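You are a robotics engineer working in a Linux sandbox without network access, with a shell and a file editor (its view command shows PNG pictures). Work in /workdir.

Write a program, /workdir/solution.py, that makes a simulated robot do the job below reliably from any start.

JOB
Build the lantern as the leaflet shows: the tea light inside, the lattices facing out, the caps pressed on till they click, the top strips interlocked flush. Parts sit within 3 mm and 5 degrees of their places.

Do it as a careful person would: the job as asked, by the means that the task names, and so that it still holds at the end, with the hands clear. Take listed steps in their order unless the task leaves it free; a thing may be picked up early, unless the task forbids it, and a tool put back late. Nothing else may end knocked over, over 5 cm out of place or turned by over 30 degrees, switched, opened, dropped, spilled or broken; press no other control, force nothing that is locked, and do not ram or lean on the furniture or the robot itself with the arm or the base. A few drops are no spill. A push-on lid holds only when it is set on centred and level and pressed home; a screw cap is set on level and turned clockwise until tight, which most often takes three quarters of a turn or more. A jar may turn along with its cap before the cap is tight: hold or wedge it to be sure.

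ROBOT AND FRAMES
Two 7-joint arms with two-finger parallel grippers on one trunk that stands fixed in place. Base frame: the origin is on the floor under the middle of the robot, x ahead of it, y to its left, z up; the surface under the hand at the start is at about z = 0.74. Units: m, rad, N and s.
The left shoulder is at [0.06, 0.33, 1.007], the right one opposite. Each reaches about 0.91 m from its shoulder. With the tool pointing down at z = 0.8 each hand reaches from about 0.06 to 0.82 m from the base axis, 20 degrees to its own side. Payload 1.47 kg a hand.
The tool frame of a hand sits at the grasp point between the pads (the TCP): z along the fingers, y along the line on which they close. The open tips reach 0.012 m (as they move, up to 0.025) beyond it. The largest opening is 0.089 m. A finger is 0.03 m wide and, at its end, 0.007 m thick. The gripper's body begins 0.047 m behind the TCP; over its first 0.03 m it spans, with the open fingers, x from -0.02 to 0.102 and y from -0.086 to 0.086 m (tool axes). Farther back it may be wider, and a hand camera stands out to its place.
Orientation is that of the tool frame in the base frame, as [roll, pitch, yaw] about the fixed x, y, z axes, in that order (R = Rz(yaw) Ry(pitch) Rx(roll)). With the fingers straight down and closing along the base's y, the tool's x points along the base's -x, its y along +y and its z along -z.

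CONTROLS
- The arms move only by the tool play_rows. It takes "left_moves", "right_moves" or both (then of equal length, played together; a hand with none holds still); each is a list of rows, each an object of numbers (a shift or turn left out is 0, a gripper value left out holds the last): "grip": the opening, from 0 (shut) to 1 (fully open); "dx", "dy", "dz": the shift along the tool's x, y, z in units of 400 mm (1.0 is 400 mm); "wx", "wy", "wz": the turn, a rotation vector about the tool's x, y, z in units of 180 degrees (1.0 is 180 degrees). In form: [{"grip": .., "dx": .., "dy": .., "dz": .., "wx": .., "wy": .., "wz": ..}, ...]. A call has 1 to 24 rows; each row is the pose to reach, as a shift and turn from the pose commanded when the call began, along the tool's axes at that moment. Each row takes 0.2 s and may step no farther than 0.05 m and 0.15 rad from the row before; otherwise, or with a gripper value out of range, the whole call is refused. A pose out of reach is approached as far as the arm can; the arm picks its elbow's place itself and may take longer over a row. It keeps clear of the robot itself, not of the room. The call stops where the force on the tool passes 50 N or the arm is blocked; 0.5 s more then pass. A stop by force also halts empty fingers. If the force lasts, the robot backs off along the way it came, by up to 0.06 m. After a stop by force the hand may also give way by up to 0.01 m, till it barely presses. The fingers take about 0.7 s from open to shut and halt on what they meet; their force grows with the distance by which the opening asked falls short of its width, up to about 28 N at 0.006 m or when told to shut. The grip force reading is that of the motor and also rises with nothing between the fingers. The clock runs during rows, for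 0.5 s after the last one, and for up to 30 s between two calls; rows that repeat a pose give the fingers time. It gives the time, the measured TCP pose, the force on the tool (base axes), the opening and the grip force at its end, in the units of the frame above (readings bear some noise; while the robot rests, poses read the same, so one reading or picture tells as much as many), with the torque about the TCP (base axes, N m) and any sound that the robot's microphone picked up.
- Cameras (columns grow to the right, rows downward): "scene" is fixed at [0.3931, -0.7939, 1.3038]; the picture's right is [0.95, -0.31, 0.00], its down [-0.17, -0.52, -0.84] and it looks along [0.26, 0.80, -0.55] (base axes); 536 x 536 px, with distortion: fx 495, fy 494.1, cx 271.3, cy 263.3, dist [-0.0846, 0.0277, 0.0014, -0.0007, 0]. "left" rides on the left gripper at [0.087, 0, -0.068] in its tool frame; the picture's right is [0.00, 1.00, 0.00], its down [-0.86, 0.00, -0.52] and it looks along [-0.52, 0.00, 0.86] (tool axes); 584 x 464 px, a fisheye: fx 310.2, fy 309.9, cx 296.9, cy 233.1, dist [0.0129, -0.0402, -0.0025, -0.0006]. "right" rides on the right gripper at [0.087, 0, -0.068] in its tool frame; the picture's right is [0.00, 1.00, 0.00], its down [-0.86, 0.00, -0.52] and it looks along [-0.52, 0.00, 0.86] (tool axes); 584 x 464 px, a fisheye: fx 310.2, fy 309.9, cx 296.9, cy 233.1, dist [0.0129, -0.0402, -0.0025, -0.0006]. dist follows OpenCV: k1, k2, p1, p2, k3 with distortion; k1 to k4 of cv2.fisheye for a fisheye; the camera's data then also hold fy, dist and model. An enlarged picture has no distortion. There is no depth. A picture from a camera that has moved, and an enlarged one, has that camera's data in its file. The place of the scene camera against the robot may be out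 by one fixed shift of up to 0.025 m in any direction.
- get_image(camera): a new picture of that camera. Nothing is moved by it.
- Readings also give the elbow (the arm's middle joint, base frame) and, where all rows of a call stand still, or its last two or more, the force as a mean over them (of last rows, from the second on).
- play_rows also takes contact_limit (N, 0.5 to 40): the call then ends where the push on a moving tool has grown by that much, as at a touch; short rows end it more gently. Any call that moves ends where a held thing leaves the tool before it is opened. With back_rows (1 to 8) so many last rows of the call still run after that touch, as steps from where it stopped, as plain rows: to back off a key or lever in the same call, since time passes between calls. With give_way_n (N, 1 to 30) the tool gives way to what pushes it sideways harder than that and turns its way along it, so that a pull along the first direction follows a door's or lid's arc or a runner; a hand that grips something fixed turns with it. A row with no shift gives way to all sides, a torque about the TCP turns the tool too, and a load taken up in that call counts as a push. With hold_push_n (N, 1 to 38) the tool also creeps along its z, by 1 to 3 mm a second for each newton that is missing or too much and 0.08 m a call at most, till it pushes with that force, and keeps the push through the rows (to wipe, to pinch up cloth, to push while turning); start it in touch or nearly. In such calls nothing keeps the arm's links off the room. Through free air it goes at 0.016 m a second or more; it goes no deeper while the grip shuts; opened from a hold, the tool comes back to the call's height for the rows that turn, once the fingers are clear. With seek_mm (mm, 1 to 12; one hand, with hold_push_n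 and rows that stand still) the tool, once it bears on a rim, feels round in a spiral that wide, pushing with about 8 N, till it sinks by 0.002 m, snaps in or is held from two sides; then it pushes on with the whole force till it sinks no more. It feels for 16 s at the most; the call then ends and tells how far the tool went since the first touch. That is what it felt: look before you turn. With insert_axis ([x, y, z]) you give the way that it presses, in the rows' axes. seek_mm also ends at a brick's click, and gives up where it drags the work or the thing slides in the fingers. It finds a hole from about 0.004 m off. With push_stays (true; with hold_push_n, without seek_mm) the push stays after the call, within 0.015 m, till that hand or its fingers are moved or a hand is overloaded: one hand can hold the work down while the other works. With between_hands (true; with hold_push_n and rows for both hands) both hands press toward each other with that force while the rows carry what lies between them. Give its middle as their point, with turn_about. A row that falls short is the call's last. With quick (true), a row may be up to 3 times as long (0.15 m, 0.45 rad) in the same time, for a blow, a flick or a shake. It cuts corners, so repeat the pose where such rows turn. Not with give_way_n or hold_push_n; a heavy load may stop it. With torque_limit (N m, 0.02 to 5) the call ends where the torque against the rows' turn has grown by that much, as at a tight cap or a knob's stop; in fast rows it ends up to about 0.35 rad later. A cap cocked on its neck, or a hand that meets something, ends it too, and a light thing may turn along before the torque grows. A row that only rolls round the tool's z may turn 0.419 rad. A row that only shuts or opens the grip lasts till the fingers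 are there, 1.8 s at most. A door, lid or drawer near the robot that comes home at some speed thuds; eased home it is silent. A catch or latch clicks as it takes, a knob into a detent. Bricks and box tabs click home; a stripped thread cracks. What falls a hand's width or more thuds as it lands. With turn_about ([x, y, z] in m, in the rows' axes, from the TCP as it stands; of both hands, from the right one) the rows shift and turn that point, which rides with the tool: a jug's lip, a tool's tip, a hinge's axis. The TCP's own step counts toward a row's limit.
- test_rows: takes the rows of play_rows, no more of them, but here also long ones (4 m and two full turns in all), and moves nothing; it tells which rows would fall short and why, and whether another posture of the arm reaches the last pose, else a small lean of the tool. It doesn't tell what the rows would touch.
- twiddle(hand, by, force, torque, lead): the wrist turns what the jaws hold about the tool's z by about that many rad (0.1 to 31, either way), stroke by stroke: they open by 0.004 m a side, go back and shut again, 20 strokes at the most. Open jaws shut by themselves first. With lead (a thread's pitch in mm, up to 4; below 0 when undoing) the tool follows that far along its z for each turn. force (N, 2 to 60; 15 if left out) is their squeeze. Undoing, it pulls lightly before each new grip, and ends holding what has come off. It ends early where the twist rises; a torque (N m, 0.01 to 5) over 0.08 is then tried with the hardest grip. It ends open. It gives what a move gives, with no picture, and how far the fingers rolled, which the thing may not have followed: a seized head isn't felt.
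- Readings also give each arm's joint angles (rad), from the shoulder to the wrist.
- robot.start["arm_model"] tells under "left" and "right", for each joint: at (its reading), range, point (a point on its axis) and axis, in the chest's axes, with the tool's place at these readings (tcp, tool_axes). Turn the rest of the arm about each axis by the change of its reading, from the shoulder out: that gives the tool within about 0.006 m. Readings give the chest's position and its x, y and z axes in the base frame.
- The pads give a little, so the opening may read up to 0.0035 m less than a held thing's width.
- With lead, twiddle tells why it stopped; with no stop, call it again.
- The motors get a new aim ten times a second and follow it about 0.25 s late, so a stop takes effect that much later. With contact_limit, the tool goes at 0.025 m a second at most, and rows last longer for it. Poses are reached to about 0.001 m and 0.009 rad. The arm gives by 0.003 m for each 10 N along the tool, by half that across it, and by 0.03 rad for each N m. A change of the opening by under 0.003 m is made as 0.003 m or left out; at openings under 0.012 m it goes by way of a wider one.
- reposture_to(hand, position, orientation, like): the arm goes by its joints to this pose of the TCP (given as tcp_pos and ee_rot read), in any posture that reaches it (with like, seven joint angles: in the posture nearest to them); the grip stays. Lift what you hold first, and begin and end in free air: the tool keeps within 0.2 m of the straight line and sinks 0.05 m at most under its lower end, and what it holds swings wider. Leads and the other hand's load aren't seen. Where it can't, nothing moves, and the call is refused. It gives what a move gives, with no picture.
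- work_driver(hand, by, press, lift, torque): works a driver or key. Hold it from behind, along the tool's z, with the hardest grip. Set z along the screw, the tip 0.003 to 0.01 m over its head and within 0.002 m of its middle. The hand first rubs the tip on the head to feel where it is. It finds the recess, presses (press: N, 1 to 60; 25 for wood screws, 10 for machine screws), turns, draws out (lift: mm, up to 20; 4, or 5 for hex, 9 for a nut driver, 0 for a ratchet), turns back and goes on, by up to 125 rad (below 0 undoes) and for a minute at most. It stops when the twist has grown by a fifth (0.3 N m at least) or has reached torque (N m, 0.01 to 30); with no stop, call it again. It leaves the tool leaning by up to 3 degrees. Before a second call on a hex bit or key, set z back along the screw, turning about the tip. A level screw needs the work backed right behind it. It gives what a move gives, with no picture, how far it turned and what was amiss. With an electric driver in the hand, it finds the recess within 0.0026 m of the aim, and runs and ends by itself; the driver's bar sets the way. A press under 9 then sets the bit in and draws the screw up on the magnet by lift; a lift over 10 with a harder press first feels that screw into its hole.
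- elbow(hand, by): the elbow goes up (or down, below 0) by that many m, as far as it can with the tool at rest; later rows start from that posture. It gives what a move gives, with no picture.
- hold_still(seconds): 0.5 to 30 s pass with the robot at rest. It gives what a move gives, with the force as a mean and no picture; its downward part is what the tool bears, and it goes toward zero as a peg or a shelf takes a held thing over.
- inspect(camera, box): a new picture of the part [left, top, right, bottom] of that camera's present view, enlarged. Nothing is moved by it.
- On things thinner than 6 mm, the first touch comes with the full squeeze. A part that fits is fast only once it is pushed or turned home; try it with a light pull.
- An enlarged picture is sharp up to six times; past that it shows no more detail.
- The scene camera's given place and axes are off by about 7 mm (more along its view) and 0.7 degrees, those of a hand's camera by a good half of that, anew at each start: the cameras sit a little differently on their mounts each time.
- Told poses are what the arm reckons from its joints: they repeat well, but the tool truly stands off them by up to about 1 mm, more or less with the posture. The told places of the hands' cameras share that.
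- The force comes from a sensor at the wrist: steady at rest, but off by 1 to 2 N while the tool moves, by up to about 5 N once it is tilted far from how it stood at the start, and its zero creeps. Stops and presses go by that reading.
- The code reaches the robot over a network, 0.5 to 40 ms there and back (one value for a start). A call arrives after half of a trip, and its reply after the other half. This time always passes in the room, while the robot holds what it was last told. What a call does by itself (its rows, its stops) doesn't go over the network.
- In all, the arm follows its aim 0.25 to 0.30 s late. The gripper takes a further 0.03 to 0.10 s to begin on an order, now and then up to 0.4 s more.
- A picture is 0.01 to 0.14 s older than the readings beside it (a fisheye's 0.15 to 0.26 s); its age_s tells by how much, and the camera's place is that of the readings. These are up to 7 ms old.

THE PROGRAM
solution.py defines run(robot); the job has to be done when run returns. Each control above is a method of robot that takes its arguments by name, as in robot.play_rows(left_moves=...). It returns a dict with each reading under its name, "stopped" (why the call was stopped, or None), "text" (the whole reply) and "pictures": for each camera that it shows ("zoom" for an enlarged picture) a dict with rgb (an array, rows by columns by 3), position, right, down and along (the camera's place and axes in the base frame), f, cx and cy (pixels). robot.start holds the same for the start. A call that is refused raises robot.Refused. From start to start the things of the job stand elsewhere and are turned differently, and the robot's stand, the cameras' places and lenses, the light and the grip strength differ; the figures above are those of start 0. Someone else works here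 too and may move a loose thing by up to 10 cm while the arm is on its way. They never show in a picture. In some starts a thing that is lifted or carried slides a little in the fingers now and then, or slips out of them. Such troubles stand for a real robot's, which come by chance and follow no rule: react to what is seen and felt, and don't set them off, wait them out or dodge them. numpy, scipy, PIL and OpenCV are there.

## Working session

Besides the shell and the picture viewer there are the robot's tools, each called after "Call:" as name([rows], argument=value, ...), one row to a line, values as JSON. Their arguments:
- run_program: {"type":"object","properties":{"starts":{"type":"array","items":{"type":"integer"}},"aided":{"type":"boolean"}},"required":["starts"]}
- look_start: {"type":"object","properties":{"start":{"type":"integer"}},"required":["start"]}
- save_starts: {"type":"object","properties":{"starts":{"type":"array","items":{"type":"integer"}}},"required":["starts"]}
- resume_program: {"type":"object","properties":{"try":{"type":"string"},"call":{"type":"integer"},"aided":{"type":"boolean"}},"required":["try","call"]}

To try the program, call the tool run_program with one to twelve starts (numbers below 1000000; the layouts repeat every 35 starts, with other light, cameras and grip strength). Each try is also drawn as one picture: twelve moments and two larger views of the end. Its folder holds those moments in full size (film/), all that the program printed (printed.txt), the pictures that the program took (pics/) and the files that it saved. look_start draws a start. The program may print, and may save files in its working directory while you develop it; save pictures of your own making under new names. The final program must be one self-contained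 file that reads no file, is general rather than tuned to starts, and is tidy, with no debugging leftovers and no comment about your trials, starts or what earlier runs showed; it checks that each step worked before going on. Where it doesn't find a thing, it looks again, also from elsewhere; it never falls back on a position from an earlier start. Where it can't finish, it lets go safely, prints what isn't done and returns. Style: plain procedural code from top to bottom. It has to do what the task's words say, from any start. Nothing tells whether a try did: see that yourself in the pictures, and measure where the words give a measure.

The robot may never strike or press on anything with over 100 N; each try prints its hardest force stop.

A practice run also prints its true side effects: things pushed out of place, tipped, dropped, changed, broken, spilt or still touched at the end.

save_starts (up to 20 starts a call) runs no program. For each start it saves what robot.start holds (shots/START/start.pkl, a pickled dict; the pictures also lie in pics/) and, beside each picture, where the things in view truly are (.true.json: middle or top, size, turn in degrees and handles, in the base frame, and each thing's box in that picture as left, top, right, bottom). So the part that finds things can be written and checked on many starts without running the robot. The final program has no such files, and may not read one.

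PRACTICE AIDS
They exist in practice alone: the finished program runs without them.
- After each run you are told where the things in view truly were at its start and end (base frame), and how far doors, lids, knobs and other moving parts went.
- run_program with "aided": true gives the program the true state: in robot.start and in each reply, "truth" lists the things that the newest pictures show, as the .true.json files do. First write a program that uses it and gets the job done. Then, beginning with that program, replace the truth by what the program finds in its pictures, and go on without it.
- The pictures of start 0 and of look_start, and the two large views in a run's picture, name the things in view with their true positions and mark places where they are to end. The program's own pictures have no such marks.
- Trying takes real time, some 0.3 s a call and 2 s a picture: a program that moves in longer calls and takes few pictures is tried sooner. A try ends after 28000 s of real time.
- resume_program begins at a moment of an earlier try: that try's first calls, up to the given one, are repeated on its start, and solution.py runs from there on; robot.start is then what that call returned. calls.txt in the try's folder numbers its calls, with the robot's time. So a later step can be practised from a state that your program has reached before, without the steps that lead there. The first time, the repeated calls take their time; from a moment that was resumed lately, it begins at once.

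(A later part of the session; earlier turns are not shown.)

```bash
cd /workdir && cat src/j_work.py
```

```text
# ---------------------------------------------------------------- picking and placing

ROUND = ("light", "cap")
SMALL = ("light", "cap", "lower strip", "upper strip")


def the_base():
    return of_kind("base")[0]


def levelled(T, like):
    """T with the height and slope of the pose like: only its shift and turn on the table are kept."""
    return pose(np.r_[T[:2, 3], like[2, 3]], turn(UP * yaw_of(T @ inverse(like))) @ like[:3, :3])


def lantern_shape(members):
    """The parts as one shape, in the base's axes."""
    forms, seats = [SHAPES[part["kind"]] for part in members], [part.get("seat", np.eye(4)) for part in members]
    whole = {"boxes": [B for form, seat in zip(forms, seats) for B in placed(seat, form["boxes"])],
             "points": np.concatenate([apply(seat, form["points"]) for form, seat in zip(forms, seats)])}
    for name in ("tangents", "normals_a", "normals_b"):
        whole[name] = np.concatenate([form[name] @ seat[:3, :3].T for form, seat in zip(forms, seats)])
    for name in ("rounding", "weights"):
        whole[name] = np.concatenate([form[name] for form in forms])
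    return whole


def move_lantern(T):
    the_base()["pose"] = T
    for part in seated():
        part["pose"] = T @ part["seat"]


def locate_lantern(picture, doubt=1):
    """Fit the base with all that is seated on it. Returns its pose as this picture shows it."""
    members = [the_base()] + seated()
    T, match = best_fit(picture, lantern_shape(members), the_base()["pose"], (2.5 * doubt ** 0.3, 2.5 * doubt ** 0.3, 1.2, 0.15, 0.15, doubt),
                        screens_for(picture, *members))
    if match < 0.6:
        the_base()["lost"] = True
        raise Trouble("the lantern is not where it was")
    move_lantern(levelled(T, pose(UP * cell["table"])))
    return T


def locate_place(picture, kind, seat):
    """Where a place in the lantern is in this picture: by the whole lantern first, then by the parts that form it."""
    T = locate_lantern(picture)
    if kind == "panel":
        members = [post for post in of_kind("post") if np.linalg.norm(post["seat"][:2, 3] - seat[:2, 3]) < 0.06]
    elif kind == "cap" or kind.endswith("strip"):
        members = [part for part in seated() if part["kind"] in ("frame", "lower strip")]
    else:
        return T @ seat
    mouth = T @ shifted(seat, UP * SINK[kind])
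    finer, match = fit_shape(picture, lantern_shape(members), T, (0.8, 0.8, 0.6, 0.15, 0.15, 0.4),
                             screens_for(picture, *members), mouth, search=False)
    trace(picture, lantern_shape(members), screens_for(picture, *members), T, finer, match, mouth)
    return (finer if match > 0.6 else T) @ seat


def locate_held(picture, hand):
    """Find how the part really sits between the fingers; if it has slid or swung there, try all along the pads."""
    part = cell["held"][hand]
    form, screens = SHAPES[part["kind"]], screens_for(picture, part)
    spread = (1.8, 0.8, 1.8, 0.4, 0.4 if part["kind"] == "panel" else 1.0, 0.4)
    pads = picture["tool"] @ pose((0, 0, tip_reach(part["thickness"]) - 0.012))
    guess = picture["tool"] @ part["gripped"]
    T, match = best_fit(picture, form, guess, spread, screens, pads)
    if match < 0.86:
        slid = [shifted(guess, -UP * slide) for slide in np.arange(0, min(0.036, 0.8 * corners(form["boxes"])[:, 2].max()), 0.005)]
        swing = 1.5 if part["kind"] == "cap" else 4  # Seen from above, a cap shows little of its tilt.
        T, match = better_fit(picture, form, T, match, slid, (2.5, 0.8, 2.5, 0.6, swing, 0.5), screens, pads)
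    if match < 0.55:
        part["lost"] = True
        raise Trouble("the %s does not sit in the fingers as it should" % part["kind"])
    part.update(pose=T, grip=inverse(picture["tool"]) @ T)
    if not near(guess, T, 3 * MM, 2 * DEG):
        part["gripped"] = part["grip"]


def locate_part(picture, part, lengthwise=2.5):
    """Fit a loose part; a panel may have come to lean in its slot. Returns its pose as this picture shows it."""
    if not upright(part) and part["kind"] != "panel" or part["pose"][2, 2] < np.cos(8 * DEG):
        T, match = fit_views(part, part["pose"], [picture], True)
        trace(picture, SHAPES[part["kind"]], screens_for(picture, part), part["pose"], T, match, None)
        if match < 0.6:
            part["lost"] = True
            raise Trouble("the %s is not where it was" % part["kind"])
        part["pose"] = settled(part["kind"], T)
        return pose(T[:3, 3], part["pose"][:3, :3])
    form, screens, spin = SHAPES[part["kind"]], screens_for(picture, part), 0.01 if part["kind"] in ROUND else 1.5
    T, match = best_fit(picture, form, part["pose"], (lengthwise, 2.5, 0.7, 0.2, 0.2, spin), screens)
    resting = levelled(T, part["pose"])
    if match < 0.85 and part["kind"] == "panel":
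        leaning = [part["pose"] @ pose(UP * 0.015, turn((lean * DEG, 0, 0))) @ pose(-UP * 0.015) for lean in range(-6, 7, 2)]
        T, match = better_fit(picture, form, T, match, leaning, (1.5, 1, 0.5, 0.7, 0.2, 0.5), screens)
        resting = pose(np.r_[T[:2, 3], resting[2, 3]], T[:3, :3])
    if match < 0.6:
        part["lost"] = True
        raise Trouble("the %s is not where it was" % part["kind"])
    part["pose"] = resting
    return pose(T[:3, 3], resting[:3, :3])


def pick(hand, part, grasp):
    """Look at the part from just above it, grip it and lift it free. Returns False if it has to be planned anew."""
    is_strip = part["kind"].endswith("strip") and upright(part)
    if is_strip:  # Only a view from the side shows its notches, and tells its middle well.
        side = part["pose"][:3, 1] * np.sign(dot(part["pose"][:3, 1], cell["shoulder"][hand] - part["pose"][:3, 3]))
        picture = look(view_from(part["pose"][:3, 3], 0.2, 0.6 * side - UP, [hand]), corners(solid(part)))
        locate_part(picture, part)
        if tell_notches(part, [picture]):
            return False
    planned = part["pose"]
    travel(hand, backed_off(planned @ grasp["closing"]), grasp["width"])
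    picture = look(hand, corners(solid(part)))
    goal = locate_part(picture, part, 0.3 if is_strip else 2.5) @ grasp["closing"]
    if np.linalg.norm(planned[:3, 2] - part["pose"][:3, 2]) * size_of(part["kind"]) > 3 * MM:
        return False
    nudge(hand, backed_off(goal, 0.03) @ inverse(picture["tool"]))
    if feel(hand, 0.03 * goal[:3, 2], 5):
        short = dot(goal[:3, 3] - tool(hand)[:3, 3], goal[:3, 2])
        print("  touched", short * 1000)
        nudge(hand, pose(-goal[:3, 2] * (0.002 if short < 0.004 else BACK_OFF)))
        if short >= 0.004:
            raise Trouble("the fingers met something over the %s" % part["kind"])
    take_up(hand, part, grasp)
    return True


def lift_for(part, grasp):
    """The shift that takes a part free of where it was, once the fingers have shut on it."""
    T = part["pose"] @ grasp["closing"] @ inverse(grasp["pose"])
    trailing = max(cell["table"] - corners(placed(T, SHAPES[part["kind"]]["boxes"]))[:, 2].min(), 0)
    return (T[:3, 2] if T[2, 2] > np.cos(10 * DEG) else UP) * (LIFT.get(part["kind"], 0.01) + trailing)


def take_up(hand, part, grasp):
    """Shut the fingers on the part and lift it free."""
    lift = lift_for(part, grasp)
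    set_opening(hand, 0)
    print("  width", opening(hand), cell["reading"][hand + "_contact_force"], cell["reading"][hand + "_finger_force"])
    part.update(grip=inverse(grasp["pose"]), gripped=inverse(grasp["pose"]), thickness=grasp["thickness"],
                origin=levelled(part["pose"] @ grasp["closing"] @ inverse(grasp["pose"]), part["pose"]))
    cell["held"][hand] = part
    check_hold(hand)
    lean, foot = part["pose"][2, 1], part["pose"] @ pose(UP * 0.008)
    if part["kind"] == "panel" and foot[2, 2] > np.cos(10 * DEG) and abs(lean) > 3.5 * DEG:  # Leaning that far, it would jam in its slot.
        nudge(hand, foot @ from_vector(np.array([0, 0, 0, -0.6 * lean, 0, 0])) @ inverse(foot))
        lift = LIFT["panel"] * part["pose"][:3, 2]
    if feel(hand, lift, 10) or opening(hand) > grasp["thickness"] + 3 * MM:
        let_go(hand)
        part["lost"] = True
        raise Trouble("the %s did not come up as it should" % part["kind"])


def let_go(hand):
    """Open the fingers and draw them back."""
    cell["held"].pop(hand, None)
    set_opening(hand, opening(hand) + 2 * SPARE)
    nudge(hand, pose(-BACK_OFF * tool(hand)[:3, 2]))


# What has to be in the picture round a place, beside the part that is held over it.
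VIEW = {"light": box(-60, 60, -60, 60, 0, 6), "post": box(-35, 35, -35, 35, -10, 0), "panel": box(-68, 68, -30, 30, 100, 150),
        "frame": box(-70, 70, -70, 70, 0, 25), "cap": box(-30, 30, -30, 30, 0, 11),
        "lower strip": box(-72, 72, -30, 30, 0, 8), "upper strip": box(-72, 72, -30, 30, 0, 8)}


def align(hand, seat, rise, tolerance, aside=(0, 0, 0)):
    """Bring the held part over its place by pictures that show both. Returns the height at which the tool seats it."""
    part = cell["held"][hand]
    for _ in range(4):
        picture = look(hand, corners(solid(part) + placed(the_base()["pose"] @ seat, [VIEW[part["kind"]]])))
        target = shifted(locate_place(picture, part["kind"], seat), UP * rise + aside)
        locate_held(picture, hand)
        if part["kind"] in ROUND:
            target = target @ level(0, 0, 0, yaw_of(inverse(target) @ part["pose"]))
        shift = target[:3, 3] - part["pose"][:3, 3]
        crooked = np.linalg.norm(to_vector(inverse(part["pose"]) @ target)[3:]) > (1.5 if part["kind"] in ROUND else 0.6) * DEG
        print("  align", to_vector(inverse(part["pose"]) @ target) * 1000)
        floor = tool(hand)[2, 3] + shift[2] - rise
        sink = UP * min(shift[2] + 0.003, 0)
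        there = np.linalg.norm(shift[:2]) < tolerance and not crooked
        nudge(hand, shifted(target @ inverse(part["pose"]) if crooked else pose(shift * ((0.7, 0.7, 1) if there else 1)), -sink))
        if sink.any() and feel(hand, sink, 3, 0.002) or there:
            break
    return floor


def lower(hand, floor, force):
    """Lower the held part to the height floor, gently at the mouth and at the bottom. Returns how far above it it stops."""
    sink = SINK[cell["held"][hand]["kind"]]
    for end, step in [(sink - 0.008, 0.002), (0.006, 0.005)] * (sink > 0.05) + [(-0.004, 0.002)]:
        way = floor + end - tool(hand)[2, 3]
        if way < 0 and feel(hand, UP * way, force, step):
            break
    return tool(hand)[2, 3] - floor


def insert(hand, seat):
    """Lower the held part into its place; where it lands on a rim, lift it, look again and try a little to one side."""
    part = cell["held"][hand]
    kind = part["kind"]
    travel(hand, shifted(the_base()["pose"] @ seat, UP * approach_height(kind)) @ inverse(part["grip"]))
    ahead, first_grip = unit(np.cross(tool(hand)[:3, 1], UP)), None
    for x, y in ((0, 0), (0, 0), (1.3, 0), (-1.3, 0), (0, 1.2), (0, -1.2), (2.3, 0), (-2.3, 0), (3.5, 0), (-3.5, 0)):
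        aside, top = (x * ahead + y * tool(hand)[:3, 1]) * MM, tool(hand)[2, 3]
        if kind == "panel":
            align(hand, seat, approach_height(kind), 0.003, aside)
            first_grip = part["grip"] if first_grip is None else first_grip
            if np.linalg.norm(to_vector(inverse(first_grip) @ part["grip"])[3:]) > 8 * DEG:
                break
            if feel(hand, UP * (SINK[kind] + HOVER / 2 - approach_height(kind)), 3, 0.002):
                print("  pin touched")
                feel(hand, UP * (top - tool(hand)[2, 3]), 8)
                continue
        floor = align(hand, seat, SINK[kind] + HOVER * (0.5 if kind == "panel" else 0.7), 0.001, aside)
        for force in (3, 6, 10) if kind.endswith("strip") else (3, 6):
            short = lower(hand, floor, force)
            print("  down", force, round(short * 1000, 1), cell["reading"][hand + "_contact_force"])
            if short < {"cap": 0.0045, "panel": 0.005 if force == 3 else 0.03}.get(kind, 0.0025):
                return
            if short > SINK[kind] - 0.0022:
                break
        feel(hand, UP * (top - tool(hand)[2, 3]), 8)
    raise Trouble("the %s does not go into its place" % kind)


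def sits(kind, T, place):
    """Whether a part at T sits in that place; a cap may stand higher, as it is yet to be pressed on."""
    if kind in ROUND:
        place = place @ level(0, 0, 0, yaw_of(inverse(place) @ T))
    return near(place, T, 0.006 if kind == "cap" else 0.0035, 4 * DEG)


def check_seat(hand, part, seat):
    """See, with the hand drawn back, whether the part that was let go sits in its place."""
    part["pose"] = the_base()["pose"] @ seat
    picture = look(hand, corners(solid(part) + placed(part["pose"], [VIEW[part["kind"]]])))
    target = locate_place(picture, part["kind"], seat)
    T, match = best_fit(picture, SHAPES[part["kind"]], target, (0.8, 0.8, 2, 0.6, 0.6, 0.01 if part["kind"] in ROUND else 0.6),
                        screens_for(picture, part))
    print("  seat", round(match, 2), to_vector(inverse(target) @ T) / ([MM] * 3 + [DEG] * 3))
    part["pose"] = T
    if match < 0.55:
        part["lost"] = True
    if match < 0.55 or not sits(part["kind"], T, target):
        raise Trouble("the %s does not sit in its place" % part["kind"])


def lantern_room(T):
    """The room that the finished lantern takes up."""
    return placed(T, [box(-74, 74, -74, 74, 0, 182)])


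def free_spots(boxes, yaws, keep_clear, margin):
    """Poses on the open table for these boxes, the farther from its edge the taller they are.
    Most of them, and the first, suit both hands and lie well inland."""
    inland = margin * (0.5 + 20 * corners(boxes)[:, 2].max())
    spots = np.array([level(x, y, cell["table"], yaw) for x in np.arange(0.3, 0.76, 0.02) for y in np.arange(-0.45, 0.7, 0.02) for yaw in yaws])
    spots = spots[on_table(corners(boxes) @ spots[:, :3, :3].transpose(0, 2, 1) + spots[:, None, :3, 3], inland).all(axis=1)]
    spots = spots[gaps(spots, boxes, keep_clear) > margin]
    reach = np.max([np.linalg.norm(spots[:, :2, 3] - cell["shoulder"][hand][:2], axis=1) for hand in HANDS], axis=0)
    reach += 0.1 * ~on_table(spots[:, :3, 3], 0.08)
    return spots[np.argsort(reach)[np.unique((np.arange(120) / 120) ** 2 * len(spots) // 1).astype(int)[:len(spots)]]]


def set_down(hand, spot):
    """Lower the held part onto the table."""
    part = cell["held"][hand]
    travel(hand, shifted(spot, UP * HOVER) @ inverse(part["grip"]))
    if part["kind"] not in ROUND:
        locate_held(look(hand, corners(solid(part))), hand)
        nudge(hand, shifted(spot, UP * HOVER) @ inverse(part["pose"]))
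    feel(hand, -UP * (HOVER + 0.006), 3)
    del cell["held"][hand]
    part["pose"] = head_up(part["kind"], levelled(part["pose"], spot))


def put_back(hand):
    """Put the held part down where it came from; a fallen one will have to be looked for."""
    part = cell["held"][hand]
    rise = LIFT.get(part["kind"], 0.01)
    check_hold(hand)
    travel(hand, shifted(part["origin"], UP * rise) @ inverse(part["grip"]))
    feel(hand, -UP * (rise + 0.004), 4)
    let_go(hand)
    part["pose"] = part["origin"]
    part["lost"] = not upright(part)


def yaws_for(kind, rest):
    return np.arange(1 if kind in ROUND and rest[2, 2] > 0.9 else 8) * np.pi / 4


def plan_aside(part, rests, keep_clear=(), onward=None, choices=None, hands=HANDS):
    """How to put a part down in the open in one of the rests, so that onward(part) can take it on from there; or None."""
    kind, others = part["kind"], obstacles(part)
    rests = [shifted(resting(kind, rotation), -UP * cell["table"]) for rotation in rests]
    for margin in (0.026, 0.008):
        options, dead_ends = [], 0
        busy = others[1:] + placed(np.eye(4), list(keep_clear) + lantern_room(the_base()["pose"]), margin)
        for spot in free_spots(placed(rests[0], SHAPES[kind]["boxes"]), yaws_for(kind, rests[0]), busy, margin):
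            first = plan(part, spot @ rests, HOVER, others, choices, hands)
            if first:
                target = spot @ rests[first["target"]]
                there = dict(part, pose=head_up(kind, target), tool=target @ first["grasp"]["pose"])
                then = onward(there, others) if onward else dict(score=0)
                if then:
                    options.append(dict(first, score=first["score"] + then["score"], spot=target, then=then))
                dead_ends += not then
            if len(options) == 8 or dead_ends == 40:
                break
        for option in sorted(options, key=lambda option: -option["score"]):
            grasp = option["grasp"]
            if find_way(option["hand"], shifted(part["pose"] @ grasp["closing"], lift_for(part, grasp)),
                        shifted(option["spot"], UP * HOVER) @ grasp["pose"], grasp["thickness"], others,
                        placed(inverse(grasp["pose"]), SHAPES[kind]["boxes"])):
                return option
    return None


def standing(kind):
    """The turns of an upright part among which the hand may choose as it puts it down; a panel stands on either end."""
    count = 12 if kind in ROUND else 4 if kind in ("post", "frame") else 2
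    turns = [turn(UP * 2 * np.pi * k / count) for k in range(count)]
    return turns + [R @ turn((0, np.pi, 0)) for R in turns if kind == "panel"]


def set_aside(part, chosen):
    """Move a part as plan_aside() has chosen."""
    print("aside", part["kind"], chosen["hand"], round(chosen["grasp"]["cost"], 2), part["pose"][:2, 3], chosen["spot"][:2, 3], chosen["spot"][2, :3])
    fallen = not upright(part)
    if pick(chosen["hand"], part, chosen["grasp"]):
        set_down(chosen["hand"], chosen["spot"])
        let_go(chosen["hand"])
        if fallen:
            examine(part)


def free_seats(kind):
    return [the_base()["pose"] @ seat for _, seat in free_places(kind)]


def plan_fit(part, others=None, choices=None, hands=HANDS):
    """How to take a part straight to a free place, or None."""
    return plan(part, free_seats(part["kind"]), approach_height(part["kind"]), others, choices, hands)


def fit_held(hand, target):
    """Put the held part into the free place of that number."""
    part, snaps = cell["held"][hand], cell["snaps"]
    name, seat = free_places(part["kind"])[target]
    print(part["kind"], hand, name)
    insert(hand, seat)
    if part["kind"] == "cap":  # A cap that is let go while it bears on its catch may latch before it is home.
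        nudge(hand, pose(UP * 0.0015))
    let_go(hand)
    check_seat(hand, part, seat)
    part.update(place=name, seat=seat, pose=the_base()["pose"] @ seat, clicked=cell["snaps"] > snaps)


def fit_part(part, chosen):
    """Take a part to its place as plan_fit() has chosen; then see how those lie that leant on it."""
    leaning = [other for other in cell["parts"] if other is not part and "seat" not in other and not upright(other)
               and gaps([np.eye(4)], solid(part), solid(other))[0] < 0.002]
    if pick(chosen["hand"], part, chosen["grasp"]):
        fit_held(chosen["hand"], chosen["target"])
        for other in leaning:
            examine(other)


# ---------------------------------------------------------------- work with the shut fingers

def first_workable(options, width, others):
    """Of the options (cost, tool poses), the best that a hand gets through with room to spare: that hand and the poses, or None."""
    rated = []
    for hand, (cost, poses) in itertools.product(HANDS, options):
        comfort = ease(hand, np.r_[poses, shifted(poses, UP * BACK_OFF)]).min()
        if comfort > 0.05:
            rated.append((cost - 0.3 * min(comfort, 0.5) + 0.03 * np.linalg.norm(poses[0] - tool(hand)), hand, poses))
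    for _, hand, poses in sorted(rated, key=lambda option: option[0]):
        if all(room(hand, some, width, others).min() > 0.004 for some in (poses[-1:], poses[:1], poses, shifted(poses, UP * BACK_OFF))):
            return hand, poses
    return None


def tips_on(point, yaw, lean, across=0):
    """The tool's pose with its shut finger tips over the point and their lowest edge as high as it; or, given a spot on them
    (mm from their middle), with that spot at the point."""
    return shifted(pinch((0, 0, 0 if across else 15 * np.sin(lean)), yaw, lean, 0, across)["pose"], point)


def poke_pose(points, leans, spared=()):
    """A hand and its pose for bringing the shut finger tips down to the first point and along the others; least lean first."""
    found = first_workable([(lean, np.array([tips_on(point, yaw, lean) for point in points]))
                            for lean in leans for yaw in np.arange(24) * np.pi / 12], 0.01, obstacles(*spared))
    if found is None:
        raise Trouble("no hand gets there")
    return found[0], found[1][0]


def press_cap(cap):
    """Press a cap down on its pin with the finger tips until it clicks."""
    crown = cap["seat"] @ pose(UP * 0.019)
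    hand, T = poke_pose([(the_base()["pose"] @ crown)[:3, 3]], [0.0, 0.1, 0.2], [cap])
    travel(hand, shifted(T, UP * 0.025), 0)
    expected = the_base()["pose"] @ crown
    picture = look(hand, corners(placed(cap["pose"], [box(-40, 40, -40, 40, 0, 20)])))
    seen = locate_place(picture, "cap", crown)
    nudge(hand, pose(T[:3, 3] + seen[:3, 3] - expected[:3, 3] + UP * 0.012 - picture["tool"][:3, 3]))
    floor, snaps = tool(hand)[2, 3] - 0.012, cell["snaps"]
    for push in [0.017] + [0.0035] * 12:
        feel(hand, -UP * push, 18)
        force = cell["reading"][hand + "_contact_force"][2]
        print("  press", round((tool(hand)[2, 3] - floor) * 1000, 1), force, cell["reading"].get("heard"))
        cap["clicked"] |= cell["snaps"] > snaps
        if force > (22 if cap["clicked"] else 41):
            break
    nudge(hand, pose(UP * (floor + 0.025 - cell["command"][hand][2, 3])))
    if not cap["clicked"]:
        raise Trouble("a cap did not click")


def in_the_way(start, site):
    """The small parts that lie in the base's path or too near its new site."""
    path = [shifted(start, f * (site - start)[:3, 3]) for f in np.linspace(0, 1, 9)]
    return [part for part in cell["parts"] if part["kind"] in SMALL and "seat" not in part and (
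        gaps(path, SHAPES["base"]["boxes"], solid(part)).min() < (0.012 if np.any(site != start) else 0)
        or part["kind"] != "light" and gaps([site], placed(np.eye(4), SHAPES["base"]["boxes"], 0.02), solid(part))[0] < 0.02)]


def choose_site():
    """Where the base is best put so that the hands reach all round it; it stays if that is good enough."""
    start = the_base()["pose"]
    firm = cell["fixtures"] + [B for part in cell["parts"] if part["kind"] not in SMALL + ("base",) for B in solid(part)]
    needed = min(0.012, gaps([start], SHAPES["base"]["boxes"], firm)[0] - 0.001)
    shifts = np.array([(x, y, 0) for x in range(-32, 11) for y in range(-10, 11)]) * 0.01
    sites = shifted(np.broadcast_to(start, (len(shifts), 4, 4)), shifts)
    left, right = (np.linalg.norm(sites[:, :2, 3] - cell["shoulder"][hand][:2], axis=1) for hand in HANDS)
    length = np.linalg.norm(shifts, axis=1)
    costs = 40 * np.maximum(left - 0.565, 0) + np.clip((right - 0.64) / 0.08, 0, 1) + length + 0.25 * (length > 0)
    costs += 10 * ~on_table(corners(solid(the_base())) + shifts[:, None], 0.015).all(axis=1) * (length > 0)
    best, best_cost = start, np.inf
    for k in np.argsort(costs):
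        if costs[k] >= best_cost:
            break
        clear = gaps([shifted(start, f * shifts[k]) for f in np.linspace(0, 1, 9)], SHAPES["base"]["boxes"], firm)
        if clear.min() > needed and (clear[-1] > 0.018 or length[k] == 0):
            cost = costs[k] + 0.25 * len(in_the_way(start, sites[k]))
            if cost < best_cost:
                best, best_cost = sites[k], cost
    return best


def clear_away(part, keep_clear):
    """Put a part down out of the way, as it stands or lies. One that the fingers can't take is dragged into the open first."""
    if upright(part):
        chosen = plan_aside(part, standing(part["kind"]), keep_clear)
    else:
        chosen = plan_aside(part, [part["pose"][:3, :3]], keep_clear, choices=holds(part))
    if chosen is None:
        drag_clear(part)
        raise Trouble("the fingers had no hold of the %s" % part["kind"])
    set_aside(part, chosen)


def set_base():
    """Clear the ground round the base and slide it within easy reach, by the finger tips in its recess."""
    base, site = the_base(), choose_site()
    shift = (site - base["pose"])[:3, 3]
    print("site", base["pose"][:2, 3], site[:2, 3])
    passage = [B for f in np.linspace(0, 1, 5) for B in lantern_room(shifted(base["pose"], f * shift))]
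    for part in in_the_way(base["pose"], site):
        clear_away(part, passage)
    for part in cell["parts"]:
        gone = [other for other in cell["parts"] if other["kind"] not in SMALL and part["kind"] != "light"]
        if (part["kind"] in SMALL and not plan(part, [part["pose"]], HOVER, obstacles(part, base, *gone) + lantern_room(site))
                and plan(part, [part["pose"]], HOVER)):
            clear_away(part, passage)
    if not shift.any():
        return
    recess = base["pose"][:3, 3] + UP * 0.016
    hand, T = poke_pose([recess + f * shift for f in np.linspace(0, 1, 5)], [0.0, 0.15, 0.3, 0.45], [base])
    travel(hand, shifted(T, UP * BACK_OFF), 0)
    picture = look(hand, corners(solid(base)))
    seen = locate_lantern(picture)[:3, 3] + UP * 0.016
    nudge(hand, pose(T[:3, 3] + seen - recess + UP * 0.015 - picture["tool"][:3, 3]))
    floor = tool(hand)[2, 3] - 0.015
    feel(hand, -UP * 0.02, 3)
    print("  recess", hand, round((tool(hand)[2, 3] - floor) * 1000, 1), T[:3, 2])
    if tool(hand)[2, 3] - floor < 0.0035:
        nudge(hand, pose(UP * 0.001))
        start = tool(hand)[:3, 3]
        shift = (site - base["pose"])[:3, 3]
        feel(hand, shift + 0.004 * unit(shift), 12)
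        print("  dragged", cell["reading"][hand + "_contact_force"])
        feel(hand, -0.003 * unit(shift), 5)
        move_lantern(shifted(base["pose"], (tool(hand)[:3, 3] - start) * (1, 1, 0)))
    nudge(hand, pose(UP * BACK_OFF))
    locate_lantern(look(hand, corners(placed(np.eye(4), solid(base), 0.01))), 5)
    if np.linalg.norm(base["pose"][:2, 3] - site[:2, 3]) > 0.02:
        raise Trouble("the base did not come along")
```

```bash
cd /workdir && cat src/l_right.py src/z_run.py
```

```text
# ---------------------------------------------------------------- putting a fallen part right

SLIDE_CELLS = 2


def other_rests(kind):
    """The sides, other than its foot, from which a fallen part can be stood up."""
    if kind.endswith("strip"):
        return [turn((0, angle, 0)) for angle in (np.pi / 2, -np.pi / 2)]
    count = 8 if kind in ROUND else 4
    rests = [turn((np.pi / 2, 0, 0)) @ turn(UP * 2 * np.pi * k / count) for k in range(count)]
    return rests[1::2] if kind == "panel" else rests


def holds(part):
    """The grasps for which the fingers have room where the part lies; more room costs less."""
    choices = any_grasps(part["kind"])
    picks = part["pose"] @ np.array([grasp["closing"] for grasp in choices])
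    others, found = obstacles(part), []
    for k in np.flatnonzero(workable(picks, choices[0]["thickness"])):
        clear = gaps([picks[k], backed_off(picks[k])], gripper_boxes(choices[k]["width"]), others[1:]).min()
        if clear > 1.5 * MM:
            found.append(dict(choices[k], cost=choices[k]["cost"] + 60 * max(0.005 - clear, 0)))
    return found


def stand_up(part, others, choices=None, hands=HANDS):
    """A plan for standing the part up where it is, or None."""
    kind = part["kind"]
    targets = [resting(kind, turn(UP * yaw) @ rest, part["pose"][:2, 3]) for rest in standing(kind) for yaw in yaws_for(kind, rest)[:4]]
    return plan(part, targets, HOVER, others, choices or any_grasps(kind), hands)


def plan_righting(part):
    """How to put a part down so that it can be taken to its place, or else stood up, from there; or None."""
    kind = part["kind"]
    chosen = plan_aside(part, standing(kind), onward=plan_fit) if upright(part) else None
    choices = [] if chosen else holds(part)
    if choices:
        chosen = plan_aside(part, standing(kind), onward=plan_fit, choices=choices)
    if choices and not chosen and not near_rest(part, other_rests(kind)):
        chosen = plan_aside(part, other_rests(kind), onward=stand_up, choices=choices)
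    return chosen


def near_rest(part, rests):
    """Whether the part lies in one of the rests, and could be stood up from there."""
    return max(rest[2] @ part["pose"][2, :3] for rest in rests) > 0.9 and stand_up(part, obstacles(part)) is not None


# A panel does not stand safely by itself. So it is stood on the table between fingers that are open just this far,
# and these slide along its faces to its top.
CAGE = 0.0125


def facing(choices, side):
    """Those grasps of a panel that have the tool's y (1), or its opposite (-1), towards the paper."""
    return [grasp for grasp in choices if grasp["pose"][1, 1] * side > 0]


def top_grasps(side):
    return [grasp for grasp in facing(grasps("panel"), side) if grasp["closing"] is grasp["pose"]]


def useful_sides(panel):
    """The hands and sides with which a panel gets into a free place."""
    return [(hand, side) for hand, side in itertools.product(HANDS, (1, -1))
            if any(plan_fit(dict(panel, pose=T), obstacles(panel), top_grasps(side), [hand]) for T in free_seats("panel"))]


def cage_way(T, start, grasp):
    """The tool's poses from the start, round the corner of the panel at T, to the grasp."""
    pads = pose(UP * 0.016)
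    first, last = inverse(T) @ start @ pads, grasp["pose"] @ pads
    corner = np.array([np.clip(1.3 * first[0, 3], -0.048, 0.048), 0, 0.12])
    swing = to_vector(last @ inverse(first))[3:]
    return np.array([T @ pose((1 - f) ** 2 * first[:3, 3] + 2 * f * (1 - f) * corner + f ** 2 * last[:3, 3],
                              turn(f * swing) @ first[:3, :3]) @ inverse(pads) for f in np.arange(1, 23) / 22])


def plan_regrip(panel):
    """How to stand a fallen panel up and take it on from there in the same hand, or None."""
    def onward(stood, others):
        then = plan_fit(stood, others, top_grasps(side), [hand])
        if then:
            way = cage_way(stood["pose"], stood["tool"], then["grasp"])
            if ease(hand, way).min() > 0 and room(hand, way, CAGE, others + solid(stood)).min() > 1.5 * MM:
                return then
        return None

    choices = holds(panel)
    for hand, side in useful_sides(panel) if choices else []:
        chosen = facing(choices, side) and plan_aside(panel, standing("panel"), (), onward, facing(choices, side), [hand])
        if chosen:
            return chosen
    return None


def fit_by_regrip(panel, chosen):
    """Take a fallen panel to its place as plan_regrip() has chosen."""
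    hand, grasp = chosen["hand"], chosen["then"]["grasp"]
    print("regrip", hand, round(chosen["grasp"]["cost"], 2), panel["pose"][:2, 3], chosen["spot"][:2, 3], chosen["spot"][2, :3])
    if pick(hand, panel, chosen["grasp"]):
        set_down(hand, chosen["spot"])
        set_opening(hand, CAGE)
        if play(hand, cage_way(panel["pose"], cell["command"][hand], grasp), contact_limit=8):
            let_go(hand)
            panel["lost"] = True
            raise Trouble("the fingers do not slide along the panel")
        take_up(hand, panel, grasp)
        fit_held(hand, chosen["then"]["target"])


def slide_cell(kind, T):
    """The cell of the search below that stands for the pose T."""
    return tuple(map_cells(apply(T, middle_of(kind))) // SLIDE_CELLS)


def slide_search(kind, start, firm, movable=()):
    """The cheapest ways for sliding a part from the start to every place, keeping off the firm boxes and, where that is
    no great detour, off the movable ones. Returns each cell's cost (as a length) and the cell before it."""
    tall = [B for B in firm if corners([B])[:, 2].max() > cell["table"] + 0.03]
    burden = 1.0 * ground_cells(firm, 0) + 3.0 * ground_cells(tall, 0) + 0.02 * ground_cells(movable, 0.002)
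    burden += 0.01 * ground_cells(firm, 0.008) + 0.002 * ground_cells(tall, 0.03) + 0.002 * ~cell["area"]
    reach = 55
    there = shifted(start, np.r_[MAP_CORNER + reach * MAP_STEP, 0] - apply(start, middle_of(kind)))
    footprint = ground_cells(placed(there, SHAPES[kind]["boxes"]), -0.001)[:2 * reach + 1, :2 * reach + 1]
    prices = 1 + 0.5 * cv2.filter2D(burden, -1, footprint.astype(float)) + 5000 * (cell["inland"] == 0)
    prices = SLIDE_CELLS * MAP_STEP * prices[::SLIDE_CELLS, ::SLIDE_CELLS]
    cells, steps = np.arange(prices.size).reshape(prices.shape), [(1, 0), (0, 1), (1, 1), (1, -1)]
    ends = np.array([np.roll(cells, step, (0, 1)).ravel() for step in steps])
    lengths = np.linalg.norm(steps, axis=1)[:, None] * (prices.ravel() + prices.ravel()[ends]) / 2
    graph = sparse.csr_matrix((lengths.ravel(), (np.tile(cells.ravel(), len(steps)), ends.ravel())))
    costs, before = csgraph.dijkstra(graph, False, cells[slide_cell(kind, start)], return_predecessors=True)
    return costs.reshape(prices.shape), before


def slide_way(kind, start, goal, costs, before):
    """The shifts, in small steps, that take a part from the start to the goal."""
    chain = [np.ravel_multi_index(slide_cell(kind, goal), costs.shape)]
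    while before[chain[-1]] >= 0:
        chain.append(before[chain[-1]])
    stops = np.transpose(np.unravel_index(chain[::-1], costs.shape)) * SLIDE_CELLS * MAP_STEP
    stops = np.array([(0, 0), *ndimage.gaussian_filter1d(stops - stops[0], 2, axis=0, mode="nearest")[2:-2:2], (goal - start)[:2, 3]])
    return np.c_[stops, np.zeros(len(stops))]


def rack_under(panel):
    """The rack on which a fallen panel can be pressed level and slid along, and where to press; or None twice."""
    offsets = grid((-0.04, 0, -0.054), (0.041, 0.001, 0.055), 0.009).reshape(-1, 3)
    spots = apply(panel["pose"], middle_of("panel") + offsets[np.argsort(np.linalg.norm(offsets, axis=1))])
    for rack in cell["fixtures"] if abs(panel["pose"][2, 1]) > np.cos(25 * DEG) else []:
        beyond = abs(apply(inverse(rack[0]), spots)) - rack[1]
        over = (beyond[:, :2].max(axis=1) < -0.008) & (beyond[:, 2] > 0)
        if over.any() and corners([rack])[:, 2].max() < cell["table"] + 0.03:
            return rack, spots[over][0]
    return None, None


def press_spots(part):
    """Where the finger tips may press on a part to drag it, with their costs. A panel that is propped, but not well up on
    a rack, is best taken low, so that its prop stays; a steep one can only be taken by its top."""
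    kind, T = part["kind"], part["pose"]
    if kind == "frame":
        return [(0, apply(T, point * MM)) for point, _, _ in grip_spots(kind)]
    middle = apply(T, middle_of(kind))
    if kind == "post" or kind.endswith("strip"):
        return [(2 * abs(along), middle + along * T[:3, 2 * (kind == "post")]) for along in (0, -0.025, 0.025, -0.05, 0.05)]
    if kind != "panel" or abs(T[2, 1]) > np.cos(2 * DEG):
        return [(0, middle)]
    if rack_under(part)[0]:
        return [(0, rack_under(part)[1])]
    downhill = unit(T[:3, 1] * T[2, 1] - UP)
    if abs(T[2, 1]) < np.cos(25 * DEG):
        return [(0, apply(T, 0.95 * np.sign(T[2, :3]) * (abs(T[2, :3]) > 0.2) * (0.0485, 0, 0.062) + middle_of(kind)))]
    return [(0.2, middle), (0, middle + 0.025 * downhill)]


def top_of(part, spot):
    """The part's highest point round a spot, or None if it is not there."""
    eyes = spot + [(x, y, 0.2) for x in (-0.005, 0, 0.005) for y in (-0.005, 0, 0.005)]
    drop = min(ray_hits(eyes, -UP, *B).min() for B in solid(part))
    return spot + UP * (0.2 - drop) if np.isfinite(drop) else None


def plan_drag(part, way):
    """The longest stretch of the way along which a hand can drag the part: that stretch, the hand and its poses; or None."""
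    tops = [(cost, top_of(part, spot)) for cost, spot in press_spots(part)]
    stances = [(0.0, 0), (0.3, 0), (0.6, 0)] + [(-0.32, -12), (-0.5, -12), (0.8, 12)] * (part["kind"] in ROUND)
    for count in (60, 36, 24, 14, 8, 4):
        options = [(cost + abs(lean) + 0.05 * abs(across), np.array([shifted(tips_on(top, yaw, lean, across), shift) for shift in way[:count]]))
                   for cost, top in tops if top is not None and on_table(top + way[:count], 0).all()
                   for lean, across in stances for yaw in np.arange(12) * np.pi / 6]
        found = first_workable(options, 0, obstacles(part)[1:])
        if found:
            return (way[:count], *found)
    return None


def drag(part, way, hand, poses):
    """Press the finger tips on the part and take it along the way; then see where it and those that it touched are."""
    print("drag", part["kind"], hand, len(way), apply(part["pose"], middle_of(part["kind"]))[:2].round(3).tolist(), way[-1].round(3).tolist(), poses[0][2, 2])
    touched = [other for other in cell["parts"] if other is not part and other["kind"] in SMALL + ("frame",) and "seat" not in other
               and gaps([shifted(part["pose"], shift) for shift in way], SHAPES[part["kind"]]["boxes"], solid(other)).min() < 0.003]
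    travel(hand, shifted(poses[0], UP * 0.03), 0)
    if feel(hand, -UP * 0.04, 3, 0.003):
        start, done, stalls = tool(hand), 0, 0
        while done < len(way) and stalls < 2:
            rows = [shifted(start, shift + UP * (cell["command"][hand] - start)[2, 3]) for shift in way[done:done + 6]]
            reached = done + 6
            if play(hand, rows, hold_push_n=8, contact_limit=15):
                reached = 1 + np.argmin(np.linalg.norm(way[:, :2] - (tool(hand) - start)[:2, 3], axis=1))
            stalls, done = 0 if reached > done + 1 else stalls + 1, max(done, reached)
        part["pose"] = shifted(part["pose"], (tool(hand) - start)[:3, 3] * (1, 1, 0))
    nudge(hand, pose(UP * BACK_OFF))
    for moved in [part] + touched:
        examine(moved)


def drag_clear(part):
    """Drag the part to where it has more room. Returns whether there was a way to."""
    kind, start, others = part["kind"], part["pose"], obstacles(part)[1:]
    search = slide_search(kind, start, others)
    lying = shifted(start, -np.r_[apply(start, middle_of(kind))[:2], corners(solid(part))[:, 2].min()])
    for margin in (0.026, 0.008):
        goals = free_spots(placed(lying, SHAPES[kind]["boxes"]), [0], others, margin) @ lying
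        costs = [search[0][slide_cell(kind, goal)] + 0.1 * k / len(goals) for k, goal in enumerate(goals)]
        for k in [k for k in np.argsort(costs) if np.linalg.norm((goals[k] - start)[:2, 3]) > 0.025][:5]:
            found = plan_drag(part, slide_way(kind, start, goals[k], *search))
            if found:
                drag(part, *found)
                return True
    return False


def drag_to_edge(panel):
    """Do one move towards sliding a fallen panel part way over the table's edge, where it can be taken by its faces:
    clear its way, or drag it. Returns whether there was one."""
    flat, boxes = laid("panel", panel["pose"], np.array([0, np.copysign(1, panel["pose"][2, 1]), 0])), SHAPES["panel"]["boxes"]
    propped = panel["pose"][2, 3] + panel["pose"][2, :3] @ middle_of("panel") > cell["table"] + 0.006
    movable = [part for part in cell["parts"] if part["kind"] in SMALL + ("frame",) and "seat" not in part
               and (not propped or gaps([flat], boxes, solid(part))[0] > 0)]
    others, middle, tries = obstacles(panel, *movable), apply(flat, middle_of("panel")), 0
    rack = rack_under(panel)[0]
    search = slide_search("panel", flat, [B for B in others[1:] if B is not rack], [B for part in movable for B in solid(part)])
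    rim = map_points(middle[2])[(cell["inland"] > 0.003) & (cell["inland"] < 0.005) & (np.indices(MAP_SIZE).sum(axis=0) % 10 == 0)]
    goals = [shifted(flat, point - middle) for point in rim if point[0] < 0.7 and np.linalg.norm(point - middle) > 0.012]
    sides = useful_sides(panel) or list(itertools.product(HANDS, (1, -1)))
    for goal in sorted(goals, key=lambda goal: search[0][slide_cell("panel", goal)]):
        if gaps([goal], boxes, others[1:])[0] < 0.004 or not any(
                stand_up(dict(panel, pose=goal), others, facing(any_grasps("panel"), side), [hand]) for hand, side in sides):
            continue
        way = slide_way("panel", flat, goal, *search)
        needed = [B for shift in [*way[::3], way[-1]] for B in placed(shifted(flat, shift), boxes)]
        blocking = [part for part in movable if gaps([np.eye(4)], solid(part), needed)[0] < 0.002]
        if blocking:
            chosen = plan_aside(blocking[0], standing(blocking[0]["kind"]), placed(np.eye(4), needed, 0.015))
            if chosen:
                set_aside(blocking[0], chosen)
                return True
        found = plan_drag(panel, way)
        if found:
            drag(panel, *found)
            return True
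        tries += 1
        if tries == 12:
            break
    return drag_clear(panel)


# ---------------------------------------------------------------- the job

def advance(part):
    """Take a part to its place, or else put it where it can be taken on from. Returns whether there was a way to."""
    ways = [(plan_fit, fit_part), (plan_righting, set_aside)]
    if part["kind"] == "panel":
        ways.insert(1, (plan_regrip, fit_by_regrip))
    for make_plan, carry_out in ways:
        chosen = make_plan(part)
        if chosen:
            carry_out(part, chosen)
            return True
    return False


def fit_next(kind):
    """Do one move towards putting a part of this kind into a free place. Fallen ones come first, as they may be in the way,
    then the farthest. One that the fingers can't take is dragged: at once if it is by the lantern, or else last."""
    loose = [part for part in of_kind(kind) if "seat" not in part]
    if not loose:
        loose = [min((part for part in of_kind(OTHER_STRIP[kind]) if "seat" not in part), key=lambda part: part["pose"][0, 3])]
        loose[0].update(kind=kind, pose=loose[0]["pose"] @ STRIP_OVER, notches=0)
    loose.sort(key=lambda part: (upright(part), -part["pose"][0, 3]))
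    for part, (name, seat) in itertools.product(loose, free_places(kind)):
        if sits(kind, part["pose"], the_base()["pose"] @ seat):
            part.update(place=name, seat=seat, pose=the_base()["pose"] @ seat, clicked=False)
            return
    shove = drag_to_edge if kind == "panel" else drag_clear
    for part in loose:
        by_lantern = gaps([np.eye(4)], solid(part), lantern_room(the_base()["pose"]))[0] < 0.025
        if advance(part) or by_lantern and not upright(part) and shove(part):
            return
    if not any(shove(part) for part in loose):
        raise Trouble("the fingers get no hold of the %s" % kind)


def empty_hand(hand):
    """Put the held part back; where there is no way there, lower it onto whatever is below."""
    part = cell["held"][hand]
    try:
        put_back(hand)
    except Trouble:
        if hand in cell["held"]:
            feel(hand, -UP * (tool(hand)[2, 3] - cell["table"]), 4)
            let_go(hand)
        part["lost"] = True


def tidy_up():
    """Empty the hands, and find the parts that have gone astray."""
    for hand in list(cell["held"]):
        empty_hand(hand)
    if any(part.get("lost") for part in cell["parts"]):
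        find_again()


def attempt(step, *arguments):
    """Do a step. After a trouble, tidy up and try it anew."""
    for _ in range(5):
        try:
            tidy_up()
            return step(*arguments)
        except Trouble as trouble:
            print("Trouble:", trouble)
    raise Trouble("gave up on %s" % step.__name__.replace("_", " "))


def build():
    attempt(take_stock)
    attempt(set_base)
    for kind in SINK:
        for _ in range(25):
            if free_places(kind):
                attempt(fit_next, kind)
        if free_places(kind):
            raise Trouble("not every %s got to its place" % kind)
        if kind == "cap":
            for cap in of_kind("cap"):
                attempt(press_cap, cap)


def withdraw(hand):
    """Leave the hand empty and well clear of the table."""
    try:
        if hand in cell["held"]:
            empty_hand(hand)
        park(hand)
    except Trouble as trouble:
        print("Trouble:", trouble)
        nudge(hand, pose(UP * max(0.0, 1.05 - tool(hand)[2, 3])))


def run(robot):
    begin(robot)
    try:
        build()
        print("The lantern is built.")
    except Exception as trouble:
        print("The lantern is not finished:", trouble)
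        print("Not fitted:", ", ".join(kind for kind in SINK if free_places(kind)) or "nothing")
        print("Caps not pressed home:", 4 - sum(cap.get("clicked", False) for cap in of_kind("cap")))
    for hand in HANDS:
        withdraw(hand)
```

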